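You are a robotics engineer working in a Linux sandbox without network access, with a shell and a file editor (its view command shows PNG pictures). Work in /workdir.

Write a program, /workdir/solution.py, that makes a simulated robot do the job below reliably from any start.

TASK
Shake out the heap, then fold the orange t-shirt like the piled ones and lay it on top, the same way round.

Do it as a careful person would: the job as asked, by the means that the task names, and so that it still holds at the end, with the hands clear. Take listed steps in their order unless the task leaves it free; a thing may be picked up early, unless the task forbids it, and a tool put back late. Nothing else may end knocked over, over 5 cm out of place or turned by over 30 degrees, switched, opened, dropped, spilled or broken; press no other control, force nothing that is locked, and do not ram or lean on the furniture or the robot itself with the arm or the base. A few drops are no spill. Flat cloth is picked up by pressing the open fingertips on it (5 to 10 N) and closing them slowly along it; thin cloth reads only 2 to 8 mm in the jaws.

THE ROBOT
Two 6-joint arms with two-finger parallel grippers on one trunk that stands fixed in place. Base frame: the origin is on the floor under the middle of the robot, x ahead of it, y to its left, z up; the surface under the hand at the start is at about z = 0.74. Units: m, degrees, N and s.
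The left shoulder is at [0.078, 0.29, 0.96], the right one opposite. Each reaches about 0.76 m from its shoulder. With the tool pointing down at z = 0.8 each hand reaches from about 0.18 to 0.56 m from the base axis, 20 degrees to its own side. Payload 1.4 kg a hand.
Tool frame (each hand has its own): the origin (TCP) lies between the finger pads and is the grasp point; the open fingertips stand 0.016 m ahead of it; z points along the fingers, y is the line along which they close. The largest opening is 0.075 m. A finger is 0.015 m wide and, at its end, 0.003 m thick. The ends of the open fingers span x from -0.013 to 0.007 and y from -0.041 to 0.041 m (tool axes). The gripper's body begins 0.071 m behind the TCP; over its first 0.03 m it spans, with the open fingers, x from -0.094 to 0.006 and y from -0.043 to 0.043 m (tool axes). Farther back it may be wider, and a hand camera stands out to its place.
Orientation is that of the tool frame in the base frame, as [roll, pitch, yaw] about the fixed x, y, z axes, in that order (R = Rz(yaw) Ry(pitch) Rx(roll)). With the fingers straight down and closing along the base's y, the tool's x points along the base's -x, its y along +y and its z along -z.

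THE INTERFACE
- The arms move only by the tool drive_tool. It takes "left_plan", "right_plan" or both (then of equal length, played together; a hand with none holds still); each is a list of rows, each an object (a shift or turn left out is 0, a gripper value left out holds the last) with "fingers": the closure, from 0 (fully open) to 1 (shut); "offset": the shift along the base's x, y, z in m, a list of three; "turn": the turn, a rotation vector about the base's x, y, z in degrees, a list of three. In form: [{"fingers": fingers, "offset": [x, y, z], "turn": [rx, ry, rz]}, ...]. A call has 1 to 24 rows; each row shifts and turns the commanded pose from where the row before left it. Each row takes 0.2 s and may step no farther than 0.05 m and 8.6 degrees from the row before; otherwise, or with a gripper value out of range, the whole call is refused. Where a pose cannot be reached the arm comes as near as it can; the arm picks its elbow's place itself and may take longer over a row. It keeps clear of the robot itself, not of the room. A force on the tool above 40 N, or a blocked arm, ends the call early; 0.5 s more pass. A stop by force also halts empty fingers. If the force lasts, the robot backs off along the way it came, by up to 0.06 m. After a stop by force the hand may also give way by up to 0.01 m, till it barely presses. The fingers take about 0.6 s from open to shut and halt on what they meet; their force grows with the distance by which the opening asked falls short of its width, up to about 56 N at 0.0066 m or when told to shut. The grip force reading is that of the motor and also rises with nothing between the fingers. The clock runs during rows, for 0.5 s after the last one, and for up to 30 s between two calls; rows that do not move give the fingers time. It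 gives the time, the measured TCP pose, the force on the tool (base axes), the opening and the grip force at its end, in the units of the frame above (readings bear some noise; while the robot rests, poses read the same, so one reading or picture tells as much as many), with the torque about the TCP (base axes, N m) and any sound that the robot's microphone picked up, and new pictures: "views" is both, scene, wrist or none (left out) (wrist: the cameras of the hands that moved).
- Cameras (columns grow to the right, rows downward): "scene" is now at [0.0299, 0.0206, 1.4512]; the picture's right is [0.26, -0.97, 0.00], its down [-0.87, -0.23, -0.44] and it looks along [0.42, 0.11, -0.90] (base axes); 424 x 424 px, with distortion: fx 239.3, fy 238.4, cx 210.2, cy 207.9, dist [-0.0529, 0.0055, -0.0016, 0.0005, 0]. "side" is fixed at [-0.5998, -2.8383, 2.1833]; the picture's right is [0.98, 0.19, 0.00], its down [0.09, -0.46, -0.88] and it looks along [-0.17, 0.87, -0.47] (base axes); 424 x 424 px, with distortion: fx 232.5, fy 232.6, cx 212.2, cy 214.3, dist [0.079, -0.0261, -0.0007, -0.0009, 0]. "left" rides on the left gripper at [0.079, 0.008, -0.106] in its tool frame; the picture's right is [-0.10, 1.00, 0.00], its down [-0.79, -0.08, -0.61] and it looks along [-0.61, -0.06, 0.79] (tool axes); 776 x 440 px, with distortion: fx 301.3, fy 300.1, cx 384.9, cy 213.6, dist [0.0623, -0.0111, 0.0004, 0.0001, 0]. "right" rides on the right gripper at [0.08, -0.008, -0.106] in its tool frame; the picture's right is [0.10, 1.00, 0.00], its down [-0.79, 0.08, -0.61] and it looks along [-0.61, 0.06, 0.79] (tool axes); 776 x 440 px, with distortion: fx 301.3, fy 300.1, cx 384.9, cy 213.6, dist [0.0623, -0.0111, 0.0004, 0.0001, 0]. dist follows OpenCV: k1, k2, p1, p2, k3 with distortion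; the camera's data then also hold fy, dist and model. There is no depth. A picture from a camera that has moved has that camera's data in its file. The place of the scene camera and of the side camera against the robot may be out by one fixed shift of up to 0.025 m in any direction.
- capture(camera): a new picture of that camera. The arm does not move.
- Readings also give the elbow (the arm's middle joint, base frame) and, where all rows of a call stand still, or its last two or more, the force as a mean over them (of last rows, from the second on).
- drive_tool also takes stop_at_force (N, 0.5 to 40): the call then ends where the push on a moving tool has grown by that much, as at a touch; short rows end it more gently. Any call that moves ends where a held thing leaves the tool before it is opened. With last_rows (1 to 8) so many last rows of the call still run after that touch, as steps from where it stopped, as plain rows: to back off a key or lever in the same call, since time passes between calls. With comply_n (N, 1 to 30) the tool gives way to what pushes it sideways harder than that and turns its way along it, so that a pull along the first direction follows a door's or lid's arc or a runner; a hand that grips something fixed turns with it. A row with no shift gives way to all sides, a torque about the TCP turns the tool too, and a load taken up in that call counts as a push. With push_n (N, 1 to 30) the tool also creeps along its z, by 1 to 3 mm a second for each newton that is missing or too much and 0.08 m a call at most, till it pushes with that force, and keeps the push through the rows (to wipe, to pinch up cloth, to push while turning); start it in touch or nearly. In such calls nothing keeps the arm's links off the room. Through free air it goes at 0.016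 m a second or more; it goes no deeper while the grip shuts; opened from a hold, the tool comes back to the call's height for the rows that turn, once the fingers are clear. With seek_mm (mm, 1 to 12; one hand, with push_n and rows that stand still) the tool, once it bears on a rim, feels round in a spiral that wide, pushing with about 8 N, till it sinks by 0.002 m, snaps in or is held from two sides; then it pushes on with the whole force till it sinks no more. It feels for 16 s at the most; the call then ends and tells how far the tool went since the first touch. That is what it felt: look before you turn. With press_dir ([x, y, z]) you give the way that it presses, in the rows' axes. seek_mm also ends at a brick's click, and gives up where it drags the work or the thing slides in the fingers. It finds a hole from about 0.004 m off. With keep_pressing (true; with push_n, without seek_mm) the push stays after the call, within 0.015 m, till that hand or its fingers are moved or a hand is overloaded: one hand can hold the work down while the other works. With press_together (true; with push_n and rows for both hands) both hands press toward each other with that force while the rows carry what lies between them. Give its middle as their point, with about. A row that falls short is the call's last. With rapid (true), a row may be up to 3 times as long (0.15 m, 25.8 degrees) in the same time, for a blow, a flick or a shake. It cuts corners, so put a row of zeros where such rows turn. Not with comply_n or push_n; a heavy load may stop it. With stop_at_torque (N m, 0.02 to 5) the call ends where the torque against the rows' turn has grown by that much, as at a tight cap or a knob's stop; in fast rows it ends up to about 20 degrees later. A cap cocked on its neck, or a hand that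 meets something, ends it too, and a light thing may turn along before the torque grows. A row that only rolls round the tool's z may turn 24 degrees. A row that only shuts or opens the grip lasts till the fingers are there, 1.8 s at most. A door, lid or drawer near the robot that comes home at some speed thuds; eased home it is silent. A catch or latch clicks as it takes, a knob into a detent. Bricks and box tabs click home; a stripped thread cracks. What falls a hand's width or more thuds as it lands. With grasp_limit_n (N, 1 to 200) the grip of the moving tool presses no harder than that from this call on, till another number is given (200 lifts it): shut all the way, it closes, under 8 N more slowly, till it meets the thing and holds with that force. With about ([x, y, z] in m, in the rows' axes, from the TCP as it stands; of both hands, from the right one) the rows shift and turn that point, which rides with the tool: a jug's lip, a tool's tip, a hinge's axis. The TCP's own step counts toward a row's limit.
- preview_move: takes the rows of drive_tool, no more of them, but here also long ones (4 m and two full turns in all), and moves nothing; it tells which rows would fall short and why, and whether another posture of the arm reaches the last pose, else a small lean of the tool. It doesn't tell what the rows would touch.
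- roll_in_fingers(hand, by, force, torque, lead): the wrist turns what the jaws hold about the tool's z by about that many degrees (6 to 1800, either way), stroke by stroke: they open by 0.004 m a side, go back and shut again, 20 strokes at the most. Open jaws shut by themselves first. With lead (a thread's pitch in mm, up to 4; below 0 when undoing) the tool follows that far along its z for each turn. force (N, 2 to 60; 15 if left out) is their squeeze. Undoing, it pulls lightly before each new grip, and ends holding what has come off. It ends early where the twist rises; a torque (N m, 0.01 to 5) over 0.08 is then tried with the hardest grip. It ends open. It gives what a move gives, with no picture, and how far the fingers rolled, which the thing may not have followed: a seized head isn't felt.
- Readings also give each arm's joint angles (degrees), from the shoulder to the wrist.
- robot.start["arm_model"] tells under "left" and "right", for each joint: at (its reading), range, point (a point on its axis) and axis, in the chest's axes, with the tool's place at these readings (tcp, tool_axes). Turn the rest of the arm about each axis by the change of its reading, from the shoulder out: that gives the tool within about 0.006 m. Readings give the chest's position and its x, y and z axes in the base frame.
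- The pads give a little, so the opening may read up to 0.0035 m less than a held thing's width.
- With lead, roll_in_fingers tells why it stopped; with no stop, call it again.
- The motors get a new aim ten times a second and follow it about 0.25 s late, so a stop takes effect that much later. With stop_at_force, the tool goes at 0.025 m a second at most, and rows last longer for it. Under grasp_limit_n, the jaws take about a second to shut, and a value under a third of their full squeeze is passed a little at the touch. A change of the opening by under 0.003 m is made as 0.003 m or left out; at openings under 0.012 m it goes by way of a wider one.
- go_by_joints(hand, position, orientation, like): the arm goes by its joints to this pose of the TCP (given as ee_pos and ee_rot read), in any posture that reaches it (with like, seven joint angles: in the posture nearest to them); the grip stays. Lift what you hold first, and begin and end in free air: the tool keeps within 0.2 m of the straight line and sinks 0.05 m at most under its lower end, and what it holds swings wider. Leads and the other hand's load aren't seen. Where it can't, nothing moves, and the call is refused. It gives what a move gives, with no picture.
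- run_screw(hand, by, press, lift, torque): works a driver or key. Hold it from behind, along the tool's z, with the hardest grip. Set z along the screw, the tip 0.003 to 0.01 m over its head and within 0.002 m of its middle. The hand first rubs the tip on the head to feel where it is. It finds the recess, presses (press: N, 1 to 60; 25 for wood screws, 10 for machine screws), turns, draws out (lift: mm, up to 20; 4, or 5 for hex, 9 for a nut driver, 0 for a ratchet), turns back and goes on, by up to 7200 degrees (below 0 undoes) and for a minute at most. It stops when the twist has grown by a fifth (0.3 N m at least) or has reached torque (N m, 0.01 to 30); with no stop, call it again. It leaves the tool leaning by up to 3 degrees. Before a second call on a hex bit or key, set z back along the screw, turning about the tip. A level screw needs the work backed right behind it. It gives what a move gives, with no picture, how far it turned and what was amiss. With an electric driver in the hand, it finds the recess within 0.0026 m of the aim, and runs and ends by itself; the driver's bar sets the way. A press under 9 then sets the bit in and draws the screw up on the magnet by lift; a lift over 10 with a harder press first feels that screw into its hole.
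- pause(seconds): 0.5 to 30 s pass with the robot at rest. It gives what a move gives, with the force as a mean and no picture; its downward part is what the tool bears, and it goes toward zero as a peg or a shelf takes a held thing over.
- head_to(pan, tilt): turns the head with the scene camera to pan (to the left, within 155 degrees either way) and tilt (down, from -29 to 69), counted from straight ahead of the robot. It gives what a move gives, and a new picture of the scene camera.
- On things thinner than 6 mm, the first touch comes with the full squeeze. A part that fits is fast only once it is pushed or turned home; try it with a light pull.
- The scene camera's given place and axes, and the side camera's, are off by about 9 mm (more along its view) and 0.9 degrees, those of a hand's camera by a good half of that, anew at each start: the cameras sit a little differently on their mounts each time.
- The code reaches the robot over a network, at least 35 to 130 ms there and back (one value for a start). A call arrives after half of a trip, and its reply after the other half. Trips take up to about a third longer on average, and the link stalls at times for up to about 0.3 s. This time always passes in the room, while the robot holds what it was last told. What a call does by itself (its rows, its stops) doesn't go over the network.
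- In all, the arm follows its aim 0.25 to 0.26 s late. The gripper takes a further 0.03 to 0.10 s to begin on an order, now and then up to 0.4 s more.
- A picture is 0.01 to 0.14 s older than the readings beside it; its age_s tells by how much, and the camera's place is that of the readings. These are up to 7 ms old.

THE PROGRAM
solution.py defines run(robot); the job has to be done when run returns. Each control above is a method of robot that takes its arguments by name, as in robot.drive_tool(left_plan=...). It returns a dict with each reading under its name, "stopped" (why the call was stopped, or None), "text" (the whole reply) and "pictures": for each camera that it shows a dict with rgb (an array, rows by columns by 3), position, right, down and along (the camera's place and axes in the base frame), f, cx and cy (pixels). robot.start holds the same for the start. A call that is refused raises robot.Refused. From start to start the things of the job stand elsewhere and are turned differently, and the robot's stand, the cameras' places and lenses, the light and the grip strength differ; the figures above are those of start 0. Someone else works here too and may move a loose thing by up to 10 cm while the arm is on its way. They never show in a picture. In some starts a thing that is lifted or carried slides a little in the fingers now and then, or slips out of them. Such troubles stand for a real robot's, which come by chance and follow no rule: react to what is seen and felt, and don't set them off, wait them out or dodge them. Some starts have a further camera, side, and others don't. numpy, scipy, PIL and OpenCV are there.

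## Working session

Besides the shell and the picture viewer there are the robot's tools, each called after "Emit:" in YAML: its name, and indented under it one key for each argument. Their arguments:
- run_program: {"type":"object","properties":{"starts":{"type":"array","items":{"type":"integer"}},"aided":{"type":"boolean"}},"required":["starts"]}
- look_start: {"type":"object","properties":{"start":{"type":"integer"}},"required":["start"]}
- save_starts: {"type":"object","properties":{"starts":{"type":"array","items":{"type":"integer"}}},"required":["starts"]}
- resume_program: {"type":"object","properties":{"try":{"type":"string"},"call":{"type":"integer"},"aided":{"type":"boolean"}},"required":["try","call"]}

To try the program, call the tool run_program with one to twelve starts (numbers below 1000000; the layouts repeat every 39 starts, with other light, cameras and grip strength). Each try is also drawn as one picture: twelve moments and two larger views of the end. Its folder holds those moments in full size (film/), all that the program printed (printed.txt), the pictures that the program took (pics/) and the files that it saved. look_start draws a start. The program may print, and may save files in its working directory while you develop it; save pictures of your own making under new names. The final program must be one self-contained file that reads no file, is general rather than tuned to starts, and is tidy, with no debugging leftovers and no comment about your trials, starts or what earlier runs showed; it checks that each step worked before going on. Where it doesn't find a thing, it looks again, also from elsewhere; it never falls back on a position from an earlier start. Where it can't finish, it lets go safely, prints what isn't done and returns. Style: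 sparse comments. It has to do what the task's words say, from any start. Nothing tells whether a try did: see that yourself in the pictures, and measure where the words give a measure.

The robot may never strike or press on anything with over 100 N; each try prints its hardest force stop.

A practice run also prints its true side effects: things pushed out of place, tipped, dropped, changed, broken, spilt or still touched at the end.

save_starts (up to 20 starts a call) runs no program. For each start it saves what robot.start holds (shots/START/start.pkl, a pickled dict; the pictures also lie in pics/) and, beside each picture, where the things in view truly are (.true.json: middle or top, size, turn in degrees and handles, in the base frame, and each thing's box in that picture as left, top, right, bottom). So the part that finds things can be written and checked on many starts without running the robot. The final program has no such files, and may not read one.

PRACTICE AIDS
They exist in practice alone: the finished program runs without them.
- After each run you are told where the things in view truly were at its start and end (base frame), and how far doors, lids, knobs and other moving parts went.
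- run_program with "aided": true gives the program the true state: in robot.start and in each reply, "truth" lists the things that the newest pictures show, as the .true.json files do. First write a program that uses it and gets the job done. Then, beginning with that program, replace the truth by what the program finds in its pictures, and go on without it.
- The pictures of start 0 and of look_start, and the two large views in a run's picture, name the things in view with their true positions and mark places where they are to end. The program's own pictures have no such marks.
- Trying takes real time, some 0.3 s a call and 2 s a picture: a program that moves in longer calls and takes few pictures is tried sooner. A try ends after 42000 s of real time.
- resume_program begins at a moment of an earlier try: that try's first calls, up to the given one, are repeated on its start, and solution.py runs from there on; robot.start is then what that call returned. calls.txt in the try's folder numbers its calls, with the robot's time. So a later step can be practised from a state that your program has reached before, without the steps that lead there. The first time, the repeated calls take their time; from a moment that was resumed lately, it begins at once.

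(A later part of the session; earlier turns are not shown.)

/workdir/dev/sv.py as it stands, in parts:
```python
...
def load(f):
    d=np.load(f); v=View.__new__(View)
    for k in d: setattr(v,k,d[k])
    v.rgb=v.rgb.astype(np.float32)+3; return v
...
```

```bash
cd /workdir; cat dev/dbg.py; echo ------; cat dev/mk.sh; echo ------; cat dev/v.py; echo ------; cat dev/dry.py; echo ------; cat dev/ga.py; echo -----; cat dev/fo.py; echo -----; cat dev/sv.py; echo ----; cat dev/mp.py; ls; ls tries 2>/dev/null | tail -40
```

```text
# ================================================================ development only
import os, time, traceback, pickle
START = int(os.getcwd().split('start')[-1].split('_')[0]) if 'start' in os.getcwd() else 0
LOG = open('log.txt', 'w')
def log(*a): print(*a, file=LOG, flush=True)
def truth_frames(T):
    o = [t for t in T if 'orange' in t['name']]; p = [t for t in T if 'teal' in t['name']]
    return (o[0] if o else None), (Frame(*p[0]['centre'][:2], p[0]['yaw'] + 90) if p else None)
def fs(f): return 'None' if f is None else '(%.3f %.3f %.1f)' % (f.x, f.y, f.angle)
class Spy:
    def __init__(s, robot): s.robot = robot; s.start = robot.start; s.Refused = robot.Refused; s.t0 = time.time(); s.job = None; s.n = 0; s.T = robot.start.get('truth')
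    def __getattr__(s, name):
        def call(**k):
            fr = [f.name for f in traceback.extract_stack()[:-1] if f.name not in ('<module>', 'run', 'run0', 'play', 'go', '<listcomp>', 'see')]
            fr = fr[fr.index('do') + 1:] if 'do' in fr else fr[-3:]
            tag = '>'.join(fr)
            if name == 'drive_tool' and 'views' not in k:
                for key, v in SPY_VIEWS.items():
                    if tag.startswith(key[0]) and key[1] in tag: k['views'] = v
            r = getattr(s.robot, name)(**k); s.n += 1
            line = '%03d %-28s t=%.0f/%.0f' % (s.n, tag, r.get('time', 0), time.time() - s.t0)
            if name == 'drive_tool':
                for h in HANDS:
                    if h + '_plan' in k:
                        R = Rotation.from_euler('xyz', r[h + '_ee_rot'], degrees=True).as_matrix(); p = np.array(r[h + '_ee_pos']) + TIP * R[:, 2]
                        line += ' | %s %s e%s F%s g%.4f' % (h[0], p.round(3), ((p - s.job.arms.aim[h][0]) * 1e3).round().astype(int), np.round(r.get(h + '_mean force', r[h + '_force'])).astype(int), r[h + '_finger_gap'])
            log(line)
            if r.get('stopped') or 'short by' in r.get('text', ''):
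                t = [l for l in r['text'].split('\n') if 'short by' in l or 'stopped in' in l]; log('   !!', t); print('!!', s.n, tag, str(t)[:160])
            if r.get('truth') and r.get('pictures'):
                s.T = r['truth']; o, p = truth_frames(s.T)
                if o: log('      T', 'c',  o['centre'], 'top', o['top_z'], 'open', o['lies_open'], 'neck', o['neck'], 'own', o['own_corners'], 'pile', fs(p), 'corners', o['corners'])
            return r
        return call
SPY_VIEWS = {('finish>fold_over', 'carry'): 'both'}
see0 = Job.see
def see(self, scene):
    ok = see0(self, scene); pickle.dump(scene, open('see%03d.pkl' % self.robot.n, 'wb'), protocol=4) if 0 else np.savez_compressed('see%03d.npz' % self.robot.n, rgb=(scene.rgb - 3).round().clip(0, 255).astype(np.uint8), position=scene.position, axes=scene.axes, focal=scene.focal, centre=scene.centre, lens=scene.lens); sh = self.shirt; sp = sh.spread(); hv = None
    msg = 'see: pile %s area %.4f' % (fs(self.pile), sh.area)
    if sp: msg += ' spread %s ov %.3f hem %s' % (fs(sp), overlap(sh.mask, drawn(SHIRT, sp)), [round(float(sh.reach(sp, a, -1)), 3) for a in (.1, 0, -.1)])
    if sh.area < .07: bx = sh.box(15, TABLE + .02); msg += ' box %s %.3f x %.3f' % (fs(bx[0]), 2 * bx[1], 2 * bx[2])
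    if hv: msg += ' halved %s fold %.3f slope %.2f hemtips %s' % (fs(hv[0]), hv[1], hv[2], [round(float(sh.reach(hv[0], a, 1)), 3) for a in (.125, -.125)])
    if self.robot.T:
        o, p = truth_frames(self.robot.T); f = sp or (hv and hv[0])
        if p and self.pile: msg += ' | pile err %s %.1f' % ((p.local(self.pile(0, 0))[:2] * 1e3).round(), self.pile.angle - p.angle)
        if o and f: msg += ' neck %s open %.2f top %.3f hem %s' % ((f.local(np.array(o['neck']))[:2] * 1e3).round(), o['lies_open'], o['top_z'], (f.local(np.array(o['own_corners'][:2]))[:, :2] * 1e3).round().tolist())
    log('   ', msg)
    return ok
Job.see = see
init0 = Job.__init__
def init(self, robot): init0(self, robot); robot.job = self
Job.__init__ = init
run0 = run
def closeup(spy):
    job = spy.job; p = job.pile
    if spy.T: p = truth_frames(spy.T)[1] or p
    job.arms.travel(arrange({'right': (p(-.03, 0, .92), facing(p.angle, -5))}), views='wrist', openings=[.075])
    job.arms.travel(arrange({'right': (p(-.03, -.1, .89), facing(80, 20))}), views='wrist')
    job.arms.park(views='scene')
    pickle.dump((job.camera_shift, job.camera_turn), open('cam.pkl', 'wb'))
    o, p = truth_frames(spy.T or [])
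    if o and p: print('END c', (p.local(np.array(o['centre']))[:2] * 1e3).round(), 'top', o['top_z'], 'neck', (p.local(np.array(o['neck']))[:2] * 1e3).round())
def run(robot):
    spy = Spy(robot)
    if 'VARIANTS' in globals(): P.update(VARIANTS[START // 39 % len(VARIANTS)])
    try: run0(spy)
    except Failed as e: print('FAILED', e); return
    closeup(spy)
stand0 = Job.standing
def standing(self, hand):
    t0 = time.process_time(); out = stand0(self, hand); tip, att = self.arms.pose(hand)
    log('       stand', hand, 'off', ((out[0] - tip) * 1e3).round(), 'rot(tool)', (att.T @ turn_between(att, out[1])).round(1), 'slope %.1f' % np.degrees(out[1][2, 1]), 'agree %.2f' % out[2], 'at', out[0][:2].round(3), 'cpu %.1f' % (time.process_time() - t0))
    return out
Job.standing = standing
align0 = Shirt.align
NA = [0]
def align(self, view, tip):
    out = align0(self, view, tip); im = np.ascontiguousarray(np.nan_to_num(view.rgb, nan=60).clip(0, 255).astype(np.uint8)[:, :, ::-1])
    for x, y in out[0].project(self.rim()[0]).clip(-9, 999): cv2.circle(im, (int(x), int(y)), 1, (255, 0, 0), -1)
    NA[0] += 1; cv2.imwrite('al%02d.jpg' % NA[0], im[:350]); return out
Shirt.align = align
down0 = Job.set_down
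def set_down(self, wish, *a):
    log('       wish', {h: wish[h][0][:2].round(3).tolist() for h in wish}); return down0(self, wish, *a)
Job.set_down = set_down
cal0 = Job.calibrate
def calibrate(self):
    cal0(self); pickle.dump((self.camera_shift, self.camera_turn, {h: c.shift for h, c in self.cameras.items()}, self.gaze), open('state.pkl', 'wb'))
Job.calibrate = calibrate
def restore(self, run):
    self.camera_shift, self.camera_turn, shifts, self.gaze = pickle.load(open('/workdir/runs/%s_start%d/state.pkl' % (run, START), 'rb'))
    self.cameras = {h: HandCamera.__new__(HandCamera) for h in HANDS}
    for h in HANDS: self.cameras[h].shift = shifts[h]
over0 = Job.overhang
def overhang(self, back, side, goal):
    e = over0(self, back, side, goal); v = self.bare_view(); f = self.shirt.follow(v, back, side, goal)
    log('       overhang', side, {h: round(float(x) * 1e3, 1) for h, x in e.items()}, 'body', (goal.local(f(0, 0))[:2] * 1e3).round(), round(f.angle - goal.angle, 1))
    A, B = np.meshgrid(np.arange(.27, -.19, -.002), np.arange(.24, -.24, -.002), indexing='ij')
    im = np.ascontiguousarray(np.nan_to_num(v.sample(f.world(np.dstack([A, B, A * 0 + .75])))).clip(0, 255).astype(np.uint8)[:, :, ::-1])
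    for y in (0, -.08, .08): cv2.line(im, (int((.24 - y) / .002), 0), (int((.24 - y) / .002), 230), (255, 255, 0), 1)
    cv2.imwrite('ov%03d.jpg' % self.robot.n, im); return e
Job.overhang = overhang
------
#!/bin/bash
cd /workdir; cat dev/p1_base.py dev/p2_arm.py dev/p3_see.py dev/p4_job.py > solution.py
[ "$1" = final ] || cat dev/dbg.py $@ >> solution.py
python3 -m py_compile solution.py && wc -l solution.py
------
VARIANTS = [dict(fold=.075, fold_hem=.078, over=.008), dict(fold=.072, fold_hem=.076, over=.008, along=-.065, cuff_in=.075, cuff_down=.015)]
------
import sys,os,pickle,json,numpy as np,traceback
from scipy.spatial.transform import Rotation as Rot
exec(''.join(open(f'/workdir/dev/{n}.py').read() for n in('p1_base','p2_arm','p3_see','p4_job')))
def tf(T):
    o=[t for t in T if 'orange' in t['name']][0]; c=np.array(o['own_corners']); hem=c[:2].mean(0); d=o['neck']-hem; a=np.degrees(np.arctan2(d[1],d[0]))
    p=[t for t in T if 'teal' in t['name']][0]
    return Frame(*hem[:2],a).moved(.219),Frame(*p['centre'][:2],p['yaw']+90)
Job.standing=lambda s,h:(vec(*s.wish[h][0][:2],s.arms.pose(h)[0][2]),s.wish[h][1],1)
d0=Job.set_down
def sd(s,w,*a): r=d0x(s,w,*a); s.bias=dict.fromkeys(HANDS,np.zeros(3)); return r
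def d0x(s,w,*a): s.wish={h:(p[0]*vec(1,1,0)+UP*(.743+abs(p[1][2,1])*a[0]/2),p[1]) for h,p in w.items()}; return d0(s,w,*a)
Job.set_down=sd
class Fake:
    class Refused(Exception): pass
    def __init__(s,n):
        s.start=pickle.load(open(f'/workdir/shots/{n%39}/start.pkl','rb'))
        s.truth=json.load(open(f'/workdir/shots/{n%39}/pics/000_scene.true.json'))['things']
        s.r=dict(s.start,stopped=None,text=''); s.stats={}; s.pile=None
        s.p={h:np.array(s.r[h+'_ee_pos']) for h in HANDS}
        s.R={h:Rot.from_euler('xyz',s.r[h+'_ee_rot'],degrees=True) for h in s.p}
    def drive_tool(s,left_plan=None,right_plan=None,rapid=False,**k):
        s.r=dict(s.r); st=traceback.extract_stack(); fr=[f for f in st if f.filename=='<string>']
        tag='%s:%d>%s'%(fr[0].name,fr[0].lineno,fr[1].name if len(fr)>2 else '')
        for i in range(len(left_plan or right_plan)):
            A={}
            for h,pl in(('left',left_plan),('right',right_plan)):
                if pl:
                    row=pl[i]; m=3 if rapid else 1
                    if np.linalg.norm(row['offset'])>.05*m or np.linalg.norm(row['turn'])>8.6*m: print('REFUSED',tag,row)
                    s.p[h]=s.p[h]+row['offset']; s.R[h]=Rot.from_rotvec(row['turn'],degrees=True)*s.R[h]
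                    if 'fingers' in row: s.r[h+'_finger_gap']=round(max(.004,.075*(1-row['fingers'])),4)
                R=s.R[h].as_matrix(); tip=s.p[h]+TIP*R[:,2]; A[h]=a=Posture(h,tip,R)
                tr=a.clearance
                s.note(tag,'slack'+h[0],a.slack,-2); s.note(tag,'trunk'+h[0],tr*1e3,4)
                if 'travel' in [f.name for f in fr]: s.note(tag,'z'+h[0],(tip[2]-(.82 if np.linalg.norm(s.pile.local(tip)[:2])<.16 else .75))*1e3,8)
                p=s.p[h].copy(); p[2]=max(p[2],.743-.016*R[2,2])
                s.r[h+'_ee_pos']=p.tolist(); s.r[h+'_ee_rot']=s.R[h].as_euler('xyz',degrees=True).tolist(); s.r[h+'_force']=[0,0,7]
            s.note(tag,'gap',gaps(A['left'].balls[None],A['right'].balls[None])[0,0]*1e3,25)
        s.r['time']+=.5+.2*len(left_plan or right_plan)
        return s.r
    def note(s,tag,k,v,lim):
        if v<lim: d=s.stats.setdefault(tag,{}); d[k]=min(d.get(k,1e9),round(float(v)))
if __name__=='__main__':
  for n in (map(int,sys.argv[1:]) if sys.argv[1:] else range(20)):
    exec(open("/workdir/dev/v.py").readline()); P.update(VARIANTS[n//39%len(VARIANTS)]); r=Fake(n); j=Job(r); S,j.pile=tf(r.truth); r.pile=j.pile; a=j.arms
    a.park()
    a.travel(arrange({'left': (S(-.02, 0, .79), facing(S.angle, -10)),'right': (j.pile(0, 0, .83), facing(j.pile.angle, -10))})); a.go(arrange(shifted(a.aim,UP*.07)))
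    def shape(c,f): sh=Shirt.__new__(Shirt); sh.mask=drawn(c,f); j.shirt=sh
    shape(SHIRT,S)
    if min(S(HEM,c)[0] for c in (-.125,.125))<.27: j.draw_out(S); a.park(); S=Frame(.51,(S.y+j.berth().y)/2,S.angle/3)
    j.shake_out(S); a.park(); S=j.berth(); shape(SHIRT*(-1,1),S); j.bias=dict.fromkeys(HANDS,np.zeros(3)); j.smooth(S); a.park(); rim=j.rim()
    j.overhang=lambda *a:dict(left=0,right=0)
    j.fold_sleeves(S); a.park(); body=np.c_[-SHIRT[:,0],SHIRT[:,1].clip(-.138,.138)]; shape(body,S)
    G=j.fold_side(S,-1,max(S.y-max(rim+.19,.08),0)); a.park(); shape(body,G); S=j.fold_side(G,1,max(rim+.18-G(-.08,0)[1],0)); a.park(); shape(np.c_[-SHIRT[:,0],SHIRT[:,1].clip(-.08,.08)],S)
    S=j.fold_over(S.moved(.039),.18); a.park(); j.stack(S,j.shirt); a.park()
    print(n,'t %.0f'%(r.r['time']),r.stats)
------
# ga.py dirs : one row a run: after flip, folds, packet, end (pile frame)
import sys,glob,re,pickle,os
sys.path.insert(0,'/workdir/dev'); from sv import *
import vis
rows=[]
for d in sys.argv[1:]:
    L=[l for l in open(d+'/log.txt') if re.match(r'\d\d\d ',l)]
    fs=sorted(glob.glob(d+'/see*.npz')); ns=[int(f[-7:-4]) for f in fs]+[999]
    def pts(l): return [np.array(m.split(),float) for m in re.findall(r'\| [lr] \[([^\]]*)\]',l)]
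    ims=[]
    def after(key,k=-1):
        c=[int(l[:3]) for i,l in enumerate(L) if key in l and (i+1==len(L) or key not in L[i+1])]
        if not c or k>=len(c): return None
        i=[i for i,n in enumerate(ns[:-1]) if n>c[k]]
        return i[0] if i else None
    for i,yr in ((after('fold_sleeves') or after('shake_out'),(-.12,.36)),(after('fold_side',0),(-.08,.32)),(after('fold_side',1),(-.06,.22)),(after('fold_over'),(-.07,.23))):
        s=.002; xr=(.25,.71)
        if i is None: ims.append(ims[0][:,:int(round((yr[1]-yr[0])/s))]*0 if ims else np.zeros((230,240,3),np.uint8)); continue
        im=rect(load(fs[i]),Frame(0,0,0),.746,xr,yr,s)[:230,:int(round((yr[1]-yr[0])/s))].copy()
        nxt=[l for l in L if ns[i]<int(l[:3])<ns[i+1]]; prv=[l for l in L if (ns[i-1] if i else 0)<int(l[:3])<ns[i]]
        g=[l for l in nxt if re.search(r'>(pinch|scoop) ',l)]; r=[l for l in prv if '>carry' in l]
        for ls,c in ((g,(0,255,255)),(r,(255,0,255))):
            for p in (pts(ls[-1]) if ls else []): cv2.drawMarker(im,(int((yr[1]-p[1])/s),int((xr[1]-p[0])/s)),c,0,7,1)
        ims.append(im)
    im=np.zeros((230,230,3),np.uint8); cu=im.copy()
    if os.path.exists(d+'/cam.pkl'):
        sh,tw=pickle.load(open(d+'/cam.pkl','rb')); v=View(vis.load(sorted(glob.glob(d+'/pics/*_scene.png'))[-1])); v.position=v.position+sh; v.axes=v.axes@tw
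        fr=Frame(*map(float,re.findall(r'pile \(([^)]*)\)',''.join(l for l in open(d+'/log.txt') if ' T c' in l))[-1].split()))
        s=.28/230; im=rect(v,fr,.82,(-.14,.14),(-.14,.14),s)[:230,:230].copy()
        for e,c in ((0,(0,255,255)),(.025,(255,0,255))):
            cv2.rectangle(im,(int((.14-.0815-e)/s),int((.14-.089-e)/s)),(int((.14+.0815+e)/s),int((.14+.089+e)/s)),c,1)
        cu=cv2.resize(cv2.imread(sorted(glob.glob(d+'/pics/*_right.png'))[-2])[0:290,243:533][::-1,::-1,::-1],(230,230),interpolation=cv2.INTER_AREA)
    r=np.ascontiguousarray(np.hstack(ims+[im,cu])); cv2.putText(r,d.split('start')[-1],(2,12),0,.45,(255,255,0),1); rows.append(r)
cv2.imwrite('/workdir/m.png',np.vstack(rows)[:,:,::-1])
-----
# fo.py dirs : strip, end of the fold-over carry, packet
import sys,glob,re,pickle,os,json
sys.path.insert(0,'/workdir/dev'); from sv import *
import vis
rows=[]
for d in sys.argv[1:]:
    L=[l for l in open(d+'/log.txt') if re.match(r'\d\d\d ',l)]
    c=[l for l in L if 'fold_over>carry' in l]
    if not c: continue
    sh,tw,_,_=pickle.load(open(d+'/state.pkl','rb')); n=int(c[-1][:3])
    f=[f for f in sorted(glob.glob(d+'/pics/*_scene.png')) if os.path.exists(f.replace('scene','left')) and '000_' not in f][-1]
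    v=View(vis.load(f)); v.position=v.position+sh; v.axes=v.axes@tw
    fs=sorted(glob.glob(d+'/see*.npz')); a=load([f for f in fs if int(f[-7:-4])<n][-1]); b=load([f for f in fs if int(f[-7:-4])>n][0])
    S=Shirt(a); y0=GRID[S.mask][:,1].mean(); xr=(.44,.72); yr=(y0-.15,y0+.15); s=.001
    P=[np.array(m.split(),float) for m in re.findall(r'\| [lr] \[([^\]]*)\]',c[-1])]
    ims=[]
    for w in (v,b):
        im=rect(w,Frame(0,0,0),.775,xr,yr,s)[:280,:300].copy()
        for p in S.rim()[0]:
            p=a.position+(p-a.position)*(.775-a.position[2])/(p[2]-a.position[2]); cv2.circle(im,(int((yr[1]-p[1])/s),int((xr[1]-p[0])/s)),1,(0,0,255),-1)
        for p in P: cv2.drawMarker(im,(int((yr[1]-p[1])/s),int((xr[1]-p[0])/s)),(0,255,255),0,9,1)
        ims.append(im)
    r=np.ascontiguousarray(np.hstack(ims)); cv2.putText(r,d.split('start')[-1],(2,12),0,.45,(255,255,0),1); rows.append(r)
sheet(rows,2)
-----
# sv.py mode idx cols dirs : calibrated top views; mode t (table) or p (pile)
import sys,glob,re
exec(''.join(open(f'/workdir/dev/{n}.py').read() for n in('p1_base','p2_arm','p3_see')))
def load(f):
    d=np.load(f); v=View.__new__(View)
    for k in d: setattr(v,k,d[k])
    v.rgb=v.rgb.astype(np.float32)+3; return v
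def rect(v,fr,z,a,b,s):
    A,B=np.meshgrid(np.arange(a[1],a[0],-s),np.arange(b[1],b[0],-s),indexing='ij')
    px=v.project(fr.world(np.stack([A,B,A*0+z],-1))).astype(np.float32)
    return np.ascontiguousarray(cv2.remap(v.rgb,px,None,cv2.INTER_CUBIC).clip(0,255).astype(np.uint8))
def sheet(ims,cols):
    while len(ims)%cols: ims.append(ims[0]*0)
    cv2.imwrite('/workdir/m.png',np.vstack([np.hstack(ims[i:i+cols]) for i in range(0,len(ims),cols)])[:,:,::-1])
if __name__=='__main__':
    mode=sys.argv[1]; idx=eval(sys.argv[2]+','); ims=[]
    for d in sys.argv[4:]:
        fs=sorted(glob.glob(d+'/see*.npz'))
        for i in idx:
            f=fs[min(i,len(fs)-1)]; v=load(f)
            im=rect(v,Frame(0,0,0),.746,(.2,.7),(-.16,.38),.0015)
            cv2.putText(im,d.split('start')[-1]+':'+f[-7:-4],(2,12),0,.45,(255,255,0),1); ims.append(im)
    sheet(ims,int(sys.argv[3]))
----
# mp.py cols scale files... : montage of pictures
import sys,cv2,numpy as np
cols,s=int(sys.argv[1]),float(sys.argv[2]); ims=[]
for f in sys.argv[3:]:
    a=cv2.imread(f)
    a=a[20:340,130:650] if a.shape[1]==776 else cv2.resize(a[100:292,60:372],(520,320),interpolation=cv2.INTER_CUBIC) if a.shape[1]==424 else cv2.resize(a,(520,320))
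    a=cv2.resize(a,None,fx=s,fy=s,interpolation=cv2.INTER_AREA)
    cv2.putText(a,f.split('start')[-1].replace('/pics/',':')[:-4],(2,14),0,.5,(0,255,255),1); ims.append(a)
while len(ims)%cols: ims.append(ims[0]*0)
cv2.imwrite('/workdir/m.png',np.vstack([np.hstack(ims[i:i+cols]) for i in range(0,len(ims),cols)]))
__pycache__
dev
m.png
m1.png
pics
runs
shots
solution.py
start0
top.png
```

```bash
cd /workdir; ls runs | tail -45 | tr '\n' ' '; python3 dev/ga.py runs/042_start2 runs/042_start3 runs/042_start8 runs/042_start12 runs/042_start44; cp m.png m1.png; python3 dev/sv.py t -3,-2,-1 3 runs/043_start40
```

```text
041_start2 041_start41 041_start44 041_start46 041_start5 041_start7 041_start80 041_start83 041_start85 042_start1 042_start12 042_start2 042_start3 042_start41 042_start44 042_start46 042_start49 042_start5 042_start7 042_start8 042_start9 043_start1 043_start10 043_start2 043_start40 043_start41 043_start44 043_start46 043_start48 043_start49 043_start5 043_start7 043_start9 044_start1 044_start10 044_start2 044_start40 044_start41 044_start44 044_start46 044_start47 044_start49 044_start5 044_start7 044_start9 
```

View /workdir/m1.png

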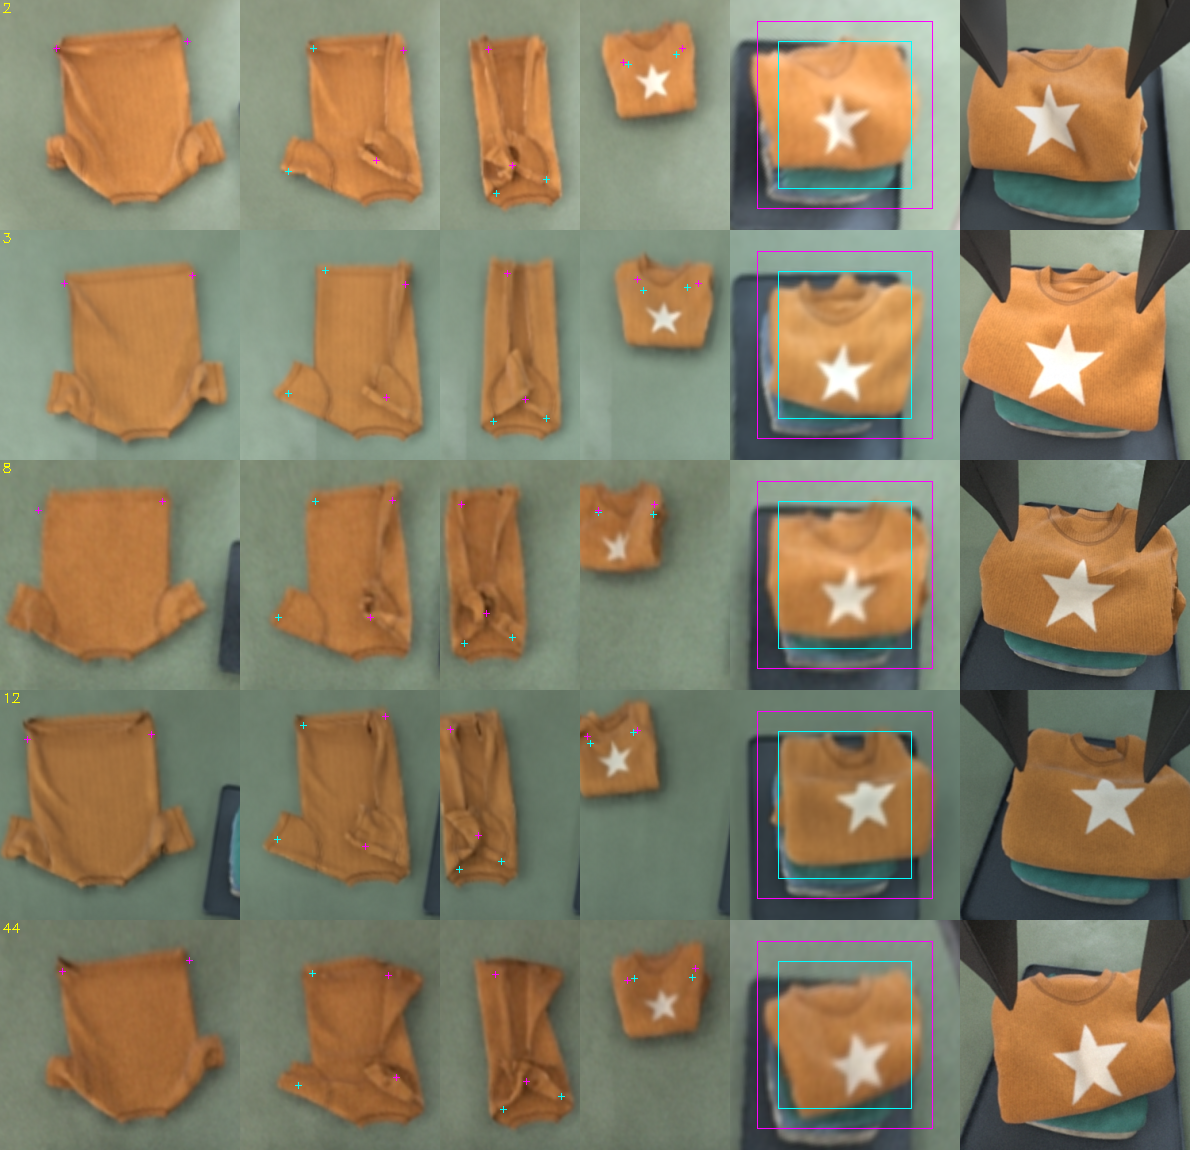

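View /workdir/m.png

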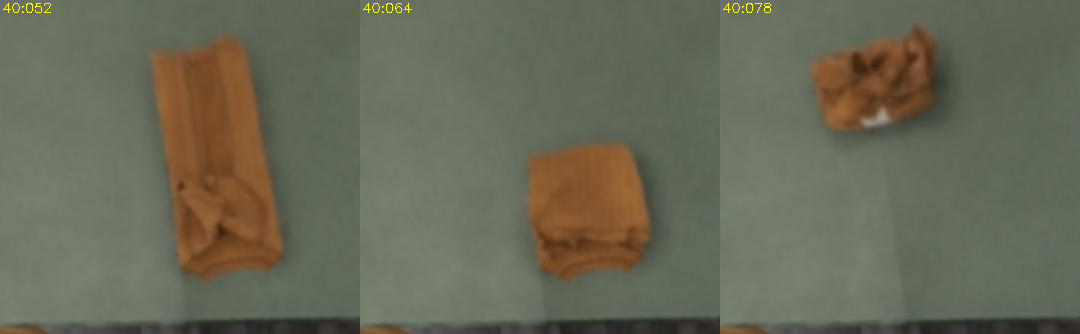

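```bash
cd /workdir; ls shots | sort -n | tr '\n' ' '; python3 - <<'E'
import json,glob,numpy as np
for n in range(20):
    T=json.load(open(f'/workdir/shots/{n}/pics/000_scene.true.json'))['things']
    p=[t for t in T if 'teal' in t['name']][0]; a=np.radians(p['yaw']+90); c=np.array(p['centre'][:2]); u=np.array([np.cos(a),np.sin(a)]); v=np.array([-u[1],u[0]])
    print(n,c,round(p['yaw']+90),[round(float(np.linalg.norm(c+u*k+v*.055-(.06,.3))),3) for k in (.075,.03,-.067)])
E
grep -n "finish" runs/043_start40/log.txt | cut -c1-200 | head -40; diff dev/p4_042.py dev/p4_043.py | head -40
```

```text
0 1 2 3 4 5 6 7 8 9 10 11 12 13 14 15 16 17 18 19 39 40 41 42 43 44 45 46 47 48 49 50 51 52 53 54 55 56 57 58 78 79 80 81 82 83 84 85 86 87 88 89 90 91 92 93 94 95 96 97 117 118 119 120 121 122 123 124 125 126 127 128 129 130 131 132 133 134 135 136 0 [ 0.426 -0.403] -6 [0.794, 0.765, 0.71]
1 [ 0.431 -0.394] 27 [0.737, 0.733, 0.734]
2 [ 0.42  -0.262] 20 [0.636, 0.622, 0.601]
3 [ 0.327 -0.293] -3 [0.642, 0.617, 0.572]
4 [ 0.42  -0.256] 13 [0.642, 0.623, 0.589]
5 [ 0.394 -0.364] -22 [0.769, 0.732, 0.657]
6 [ 0.344 -0.264] 0 [0.623, 0.598, 0.553]
7 [ 0.385 -0.342] 16 [0.685, 0.672, 0.655]
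8 [ 0.404 -0.201] -6 [0.622, 0.588, 0.523]
9 [ 0.389 -0.307] -14 [0.707, 0.673, 0.605]
10 [ 0.368 -0.249] 1 [0.623, 0.598, 0.55]
11 [ 0.493 -0.383] 9 [0.793, 0.772, 0.733]
12 [ 0.368 -0.177] -10 [0.586, 0.551, 0.482]
13 [ 0.324 -0.296] 27 [0.597, 0.596, 0.605]
14 [ 0.372 -0.405] 26 [0.717, 0.715, 0.722]
15 [ 0.382 -0.28 ] -21 [0.691, 0.654, 0.577]
16 [ 0.361 -0.213] -15 [0.616, 0.581, 0.509]
17 [ 0.324 -0.377] 18 [0.681, 0.674, 0.671]
18 [ 0.401 -0.278] 9 [0.654, 0.633, 0.597]
19 [ 0.409 -0.33 ] -12 [0.734, 0.701, 0.635]
93:051 finish>look>park>travel      t=143/1051 | l [0.252 0.52  0.958] e[ 2  0 -2] F[ 0 -2 -1] g0.0300 | r [ 0.2   -0.578  0.98 ] e[0 2 0] F[ 0  1 -1] g0.0296
94:052 finish>look                  t=0/1052
98:053 finish>fold_hem>clasp>set_down>set_down>travel t=148/1056 | l [0.592 0.179 0.877] e[1 3 3] F[1 0 1] g0.0300 | r [ 0.622 -0.015  0.876] e[-3 -3  2] F[-12  -3   1] g0.0296
99:054 finish>fold_hem>clasp>set_down>set_down t=150/1056 | l [0.598 0.154 0.797] e[3 3 4] F[-11  -2   2] g0.0500 | r [0.62  0.012 0.801] e[-1  0  8] F[ 0 -1  2] g0.0496
100:055 finish>fold_hem>clasp>set_down>set_down>press t=153/1060 | l [0.6   0.153 0.77 ] e[ 9 -1 25] F[4 1 4] g0.0496 | r [0.619 0.01  0.758] e[ 5  3 19] F[-4 -1  4] g0.0496
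104:056 finish>fold_hem>clasp>scoop  t=154/1061 | l [0.598 0.153 0.775] e[0 3 3] F[3 0 0] g0.0500 | r [0.621 0.009 0.761] e[ 2 -2  2] F[-1  0  2] g0.0496
105:057 finish>fold_hem>clasp>scoop  t=156/1074 | l [0.604 0.121 0.777] e[2 2 8] F[1 1 1] g0.0500 | r [0.614 0.04  0.765] e[-1 -2  4] F[-5 -3  2] g0.0496
106:058 finish>fold_hem>clasp>scoop  t=158/1093 | l [0.602 0.126 0.759] e[ 1 -2  7] F[-4 -1  2] g0.0019 | r [0.617 0.036 0.753] e[2 3 9] F[0 0 1] g0.0011
107:059 finish>fold_hem>carry        t=163/1146 | l [0.332 0.09  0.786] e[ 2 -1  4] F[-2  2  2] g0.0019 | r [ 0.349 -0.019  0.785] e[ 1 -1  3] F[ 0 -1  0] g0.0011
108:060 finish>fold_hem>unclasp      t=164/1159 | l [0.338 0.089 0.786] e[-2  0  2] F[-3  0  2] g0.0300 | r [ 0.353 -0.014  0.79 ] e[-1 -1  2] F[-1 -1  1] g0.0300
109:061 finish>fold_hem>unclasp      t=166/1176 | l [0.335 0.129 0.793] e[ 0  1 -1] F[ 2 -2 -2] g0.0300 | r [ 0.359 -0.053  0.795] e[-1 -1 -6] F[ 2  1 -1] g0.0300
110:062 finish>fold_hem>unclasp      t=168/1182 | l [0.331 0.141 0.888] e[-2  3 -6] F[ 1 -1 -2] g0.0300 | r [ 0.357 -0.064  0.895] e[-4 -2 -6] F[-4  1 -3] g0.0300
111:063 finish>look>park>travel      t=173/1185 | l [0.249 0.519 0.96 ] e[-1 -1  0] F[-4 -4 -4] g0.0300 | r [ 0.202 -0.581  0.98 ] e[ 2 -1  0] F[-3  3 -2] g0.0300
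112:064 finish>look                  t=0/1188
116:065 finish>turn_over>clasp>set_down>set_down>travel t=179/1192 | l [0.331 0.136 0.879] e[3 2 1] F[2 2 0] g0.0300 | r [ 0.374 -0.071  0.867] e[ 0 -2 -2] F[ 4  2 -1] g0.0300
117:066 finish>turn_over>clasp>set_down>set_down t=180/1193 | l [0.334 0.112 0.802] e[1 3 6] F[-2  2  3] g0.0599 | r [ 0.371 -0.047  0.792] e[ 3 -3  3] F[2 0 4] g0.0599
118:067 finish>turn_over>clasp>set_down>set_down>press t=184/1213 | l [0.334 0.109 0.772] e[ 3 -4 15] F[-2  1  8] g0.0596 | r [ 0.364 -0.049  0.754] e[7 5 8] F[-1 -1  5] g0.0599
122:068 finish>turn_over>clasp>set_down>set_down t=185/1217 | l [0.333 0.11  0.786] e[-1  3 -3] F[ 2 -1 -4] g0.0599 | r [ 0.365 -0.047  0.766] e[-2 -3 -5] F[-1 -2  0] g0.0599
123:069 finish>turn_over>clasp>set_down>set_down>press t=188/1238 | l [0.334 0.109 0.772] e[ 3 -2 10] F[-2 -1  5] g0.0596 | r [ 0.368 -0.045  0.755] e[12  9 15] F[-1 -2  6] g0.0599
127:070 finish>turn_over>clasp>scoop t=189/1243 | l [0.334 0.108 0.774] e[0 2 1] F[1 0 0] g0.0599 | r [ 0.369 -0.044  0.755] e[ 0 -2 -1] F[-2 -2  3] g0.0599
128:071 finish>turn_over>clasp>scoop t=191/1265 | l [0.339 0.07  0.775] e[-1  3  4] F[-2  2  3] g0.0599 | r [ 0.364 -0.005  0.761] e[ 1 -2  3] F[-1 -2  1] g0.0599
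129:072 finish>turn_over>clasp>scoop t=193/1298 | l [0.339 0.078 0.759] e[ 1 -3  9] F[ 0 -1  3] g0.0085 | r [ 0.358 -0.013  0.752] e[4 8 9] F[0 0 3] g0.0033
130:073 finish>turn_over>carry       t=198/1405 | l [0.589 0.105 0.787] e[  4 -21  20] F[-12  -2   2] g0.0078 | r [0.594 0.024 0.778] e[-7 18 11] F[3 4 0] g0.0033
131:074 finish>turn_over>unclasp     t=200/1426 | l [0.576 0.119 0.767] e[ 1 -6  0] F[ 8 -1  0] g0.0300 | r [0.595 0.012 0.77 ] e[-1  0 -3] F[ 6  2 -2] g0.0300
132:075 finish>turn_over>unclasp     t=201/1451 | l [0.567 0.161 0.773] e[-1 -3 -4] F[ 5  0 -2] g0.0300 | r [ 0.602 -0.028  0.777] e[ -1  -1 -10] F[ 4  2 -2] g0.0300
133:076 finish>turn_over>unclasp     t=203/1471 | l [0.563 0.173 0.871] e[-3 -1 -6] F[-6  0 -3] g0.0300 | r [ 0.605 -0.037  0.879] e[ 0  0 -7] F[10  2 -1] g0.0300
134:077 finish>look>park>travel      t=207/1481 | l [0.251 0.523 0.963] e[1 3 3] F[4 2 3] g0.0300 | r [ 0.204 -0.582  0.976] e[ 4 -2 -4] F[ 0 -2  0] g0.0300
135:078 finish>look                  t=0/1482
139:079 finish>stack>clasp>set_down>set_down>travel t=212/1486 | l [0.599 0.27  0.879] e[0 3 6] F[2 2 0] g0.0300 | r [0.593 0.035 0.877] e[-5 -1  3] F[-10  -4   1] g0.0300
140:080 finish>stack>clasp>set_down>set_down t=213/1487 | l [0.6   0.248 0.8  ] e[1 7 6] F[-6 -2  1] g0.0500 | r [0.595 0.057 0.801] e[-3 -3  7] F[-10  -4   3] g0.0500
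141:081 finish>stack>clasp>set_down>set_down>press t=217/1501 | l [0.6   0.245 0.77 ] e[ 7  1 24] F[-5 -1  5] g0.0496 | r [0.595 0.057 0.758] e[ 5  3 20] F[-2 -2  5] g0.0496
145:082 finish>stack>clasp>scoop     t=218/1505 | l [0.601 0.244 0.774] e[0 3 3] F[-6 -2  1] g0.0500 | r [0.597 0.058 0.76 ] e[ 0 -1  1] F[5 2 0] g0.0500
146:083 finish>stack>clasp>scoop     t=220/1525 | l [0.603 0.221 0.772] e[ 3 13  4] F[ 5  5 -1] g0.0500 | r [0.598 0.09  0.765] e[ 1 -1  4] F[-6 -3  2] g0.0500
147:084 finish>stack>clasp>scoop     t=222/1557 | l [0.601 0.219 0.759] e[2 0 7] F[-1  1  1] g0.0033 | r [0.597 0.085 0.752] e[1 3 8] F[-4 -1  2] g0.0030
148:085 finish>stack>carry>carry     t=225/1593 | l [0.592 0.225 0.914] e[-4 -1 -6] F[ 2  0 -1] g0.0033 | r [0.591 0.077 0.905] e[ -5   1 -15] F[-6 -3 -2] g0.0030
149:086 finish>stack>carry>carry     t=230/1650 | l [ 0.422 -0.324  0.934] e[ 2  1 14] F[-6 10 -1] g0.0033 | r [ 0.484 -0.452  0.924] e[-4  7  4] F[0 2 0] g0.0030
150:087 finish>stack>carry>carry     t=234/1694 | l [ 0.434 -0.327  0.84 ] e[ 3 -7 28] F[-4  4  4] g0.0033 | r [ 0.497 -0.451  0.82 ] e[-2  2  8] F[-1  1  2] g0.0030
151:088 finish>stack>unclasp         t=235/1708 | l [ 0.437 -0.331  0.847] e[ 3 -7 26] F[-7  9  3] g0.0300 | r [ 0.496 -0.446  0.811] e[-1 -1 -7] F[ 4 -3 -1] g0.0296
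152:089 finish>stack>unclasp         t=236/1726 | l [ 0.412 -0.289  0.82 ] e[ -3   0 -13] F[ 3 -5 -2] g0.0300 | r [ 0.514 -0.479  0.822] e[-3  2 -6] F[ 6 -6 -2] g0.0296
153:090 finish>stack>unclasp         t=238/1740 | l [ 0.411 -0.278  0.919] e[  1   2 -15] F[ 3 -4 -3] g0.0300 | r [ 0.52  -0.488  0.919] e[-1  1 -9] F[-3  4 -2] g0.0296
8c8
< P = dict(taut=.006, tilt=60, tilt_s=54, depth=.032, clasp=.03, nose=10, roll=45, fold=.08, fold_hem=.072, short=.035, shoulder=.022, over=.0, turn=135,
---
> P = dict(B=0, stack=1, arch=.11, taut=.006, tilt=60, tilt_s=54, depth=.032, clasp=.03, nose=10, roll=45, fold=.08, fold_hem=.072, short=.035, shoulder=.022, over=.0, turn=135,
30,31c30,36
< def arch(start, end):
<     """Poses on a flat arch from one to the other."""
---
> def rolled_back(frame, z, half, tilt, roll):
>     (left, first), (right, second) = flanking(frame, z, half, tilt).values()
>     return {'left': (left, first @ turn([0, 0, min(roll, 112)])), 'right': (right, second @ turn([0, 0, -roll]))}
> 
> 
> def arch(start, end, height):
>     """Poses on an arch from one to the other."""
33c38
<                     + UP * .4 * np.linalg.norm(end[hand][0] - tip) * np.sin(np.pi * share),
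---
>                     + UP * height * np.sin(np.pi * share),
119c124,125
<             for hand, (aim, attitude) in poses.items():
---
>             for hand, pose in poses.items():
>                 aim, attitude = sunk(hand, pose, arms.pose(hand)[0][2] - .001)
125c131
<                 better[hand] = vec(*aim[:2] + miss, arms.pose(hand)[0][2] - .001), turn(slope) @ attitude
---
>                 better[hand] = aim + vec(*miss, 0), turn(slope) @ attitude
138c144
<     def clasp(self, wish, depth):
---
>     def clasp(self, wish, depth, SCOOP=SCOOP):
273c279
<         self.arms.carry(start, *map(arrange, arch(start, laid)), speed=.12)
---
>         self.arms.carry(start, *map(arrange, arch(start, laid, P['arch'])), speed=.12)
276a283,307
>     def fold_hem(self, strip, length):
>         """Carries the hem over on to the shoulders."""
>         along = min(self.shirt.reach(strip, across, 1) for across in (-.055, .055)) - .022
```

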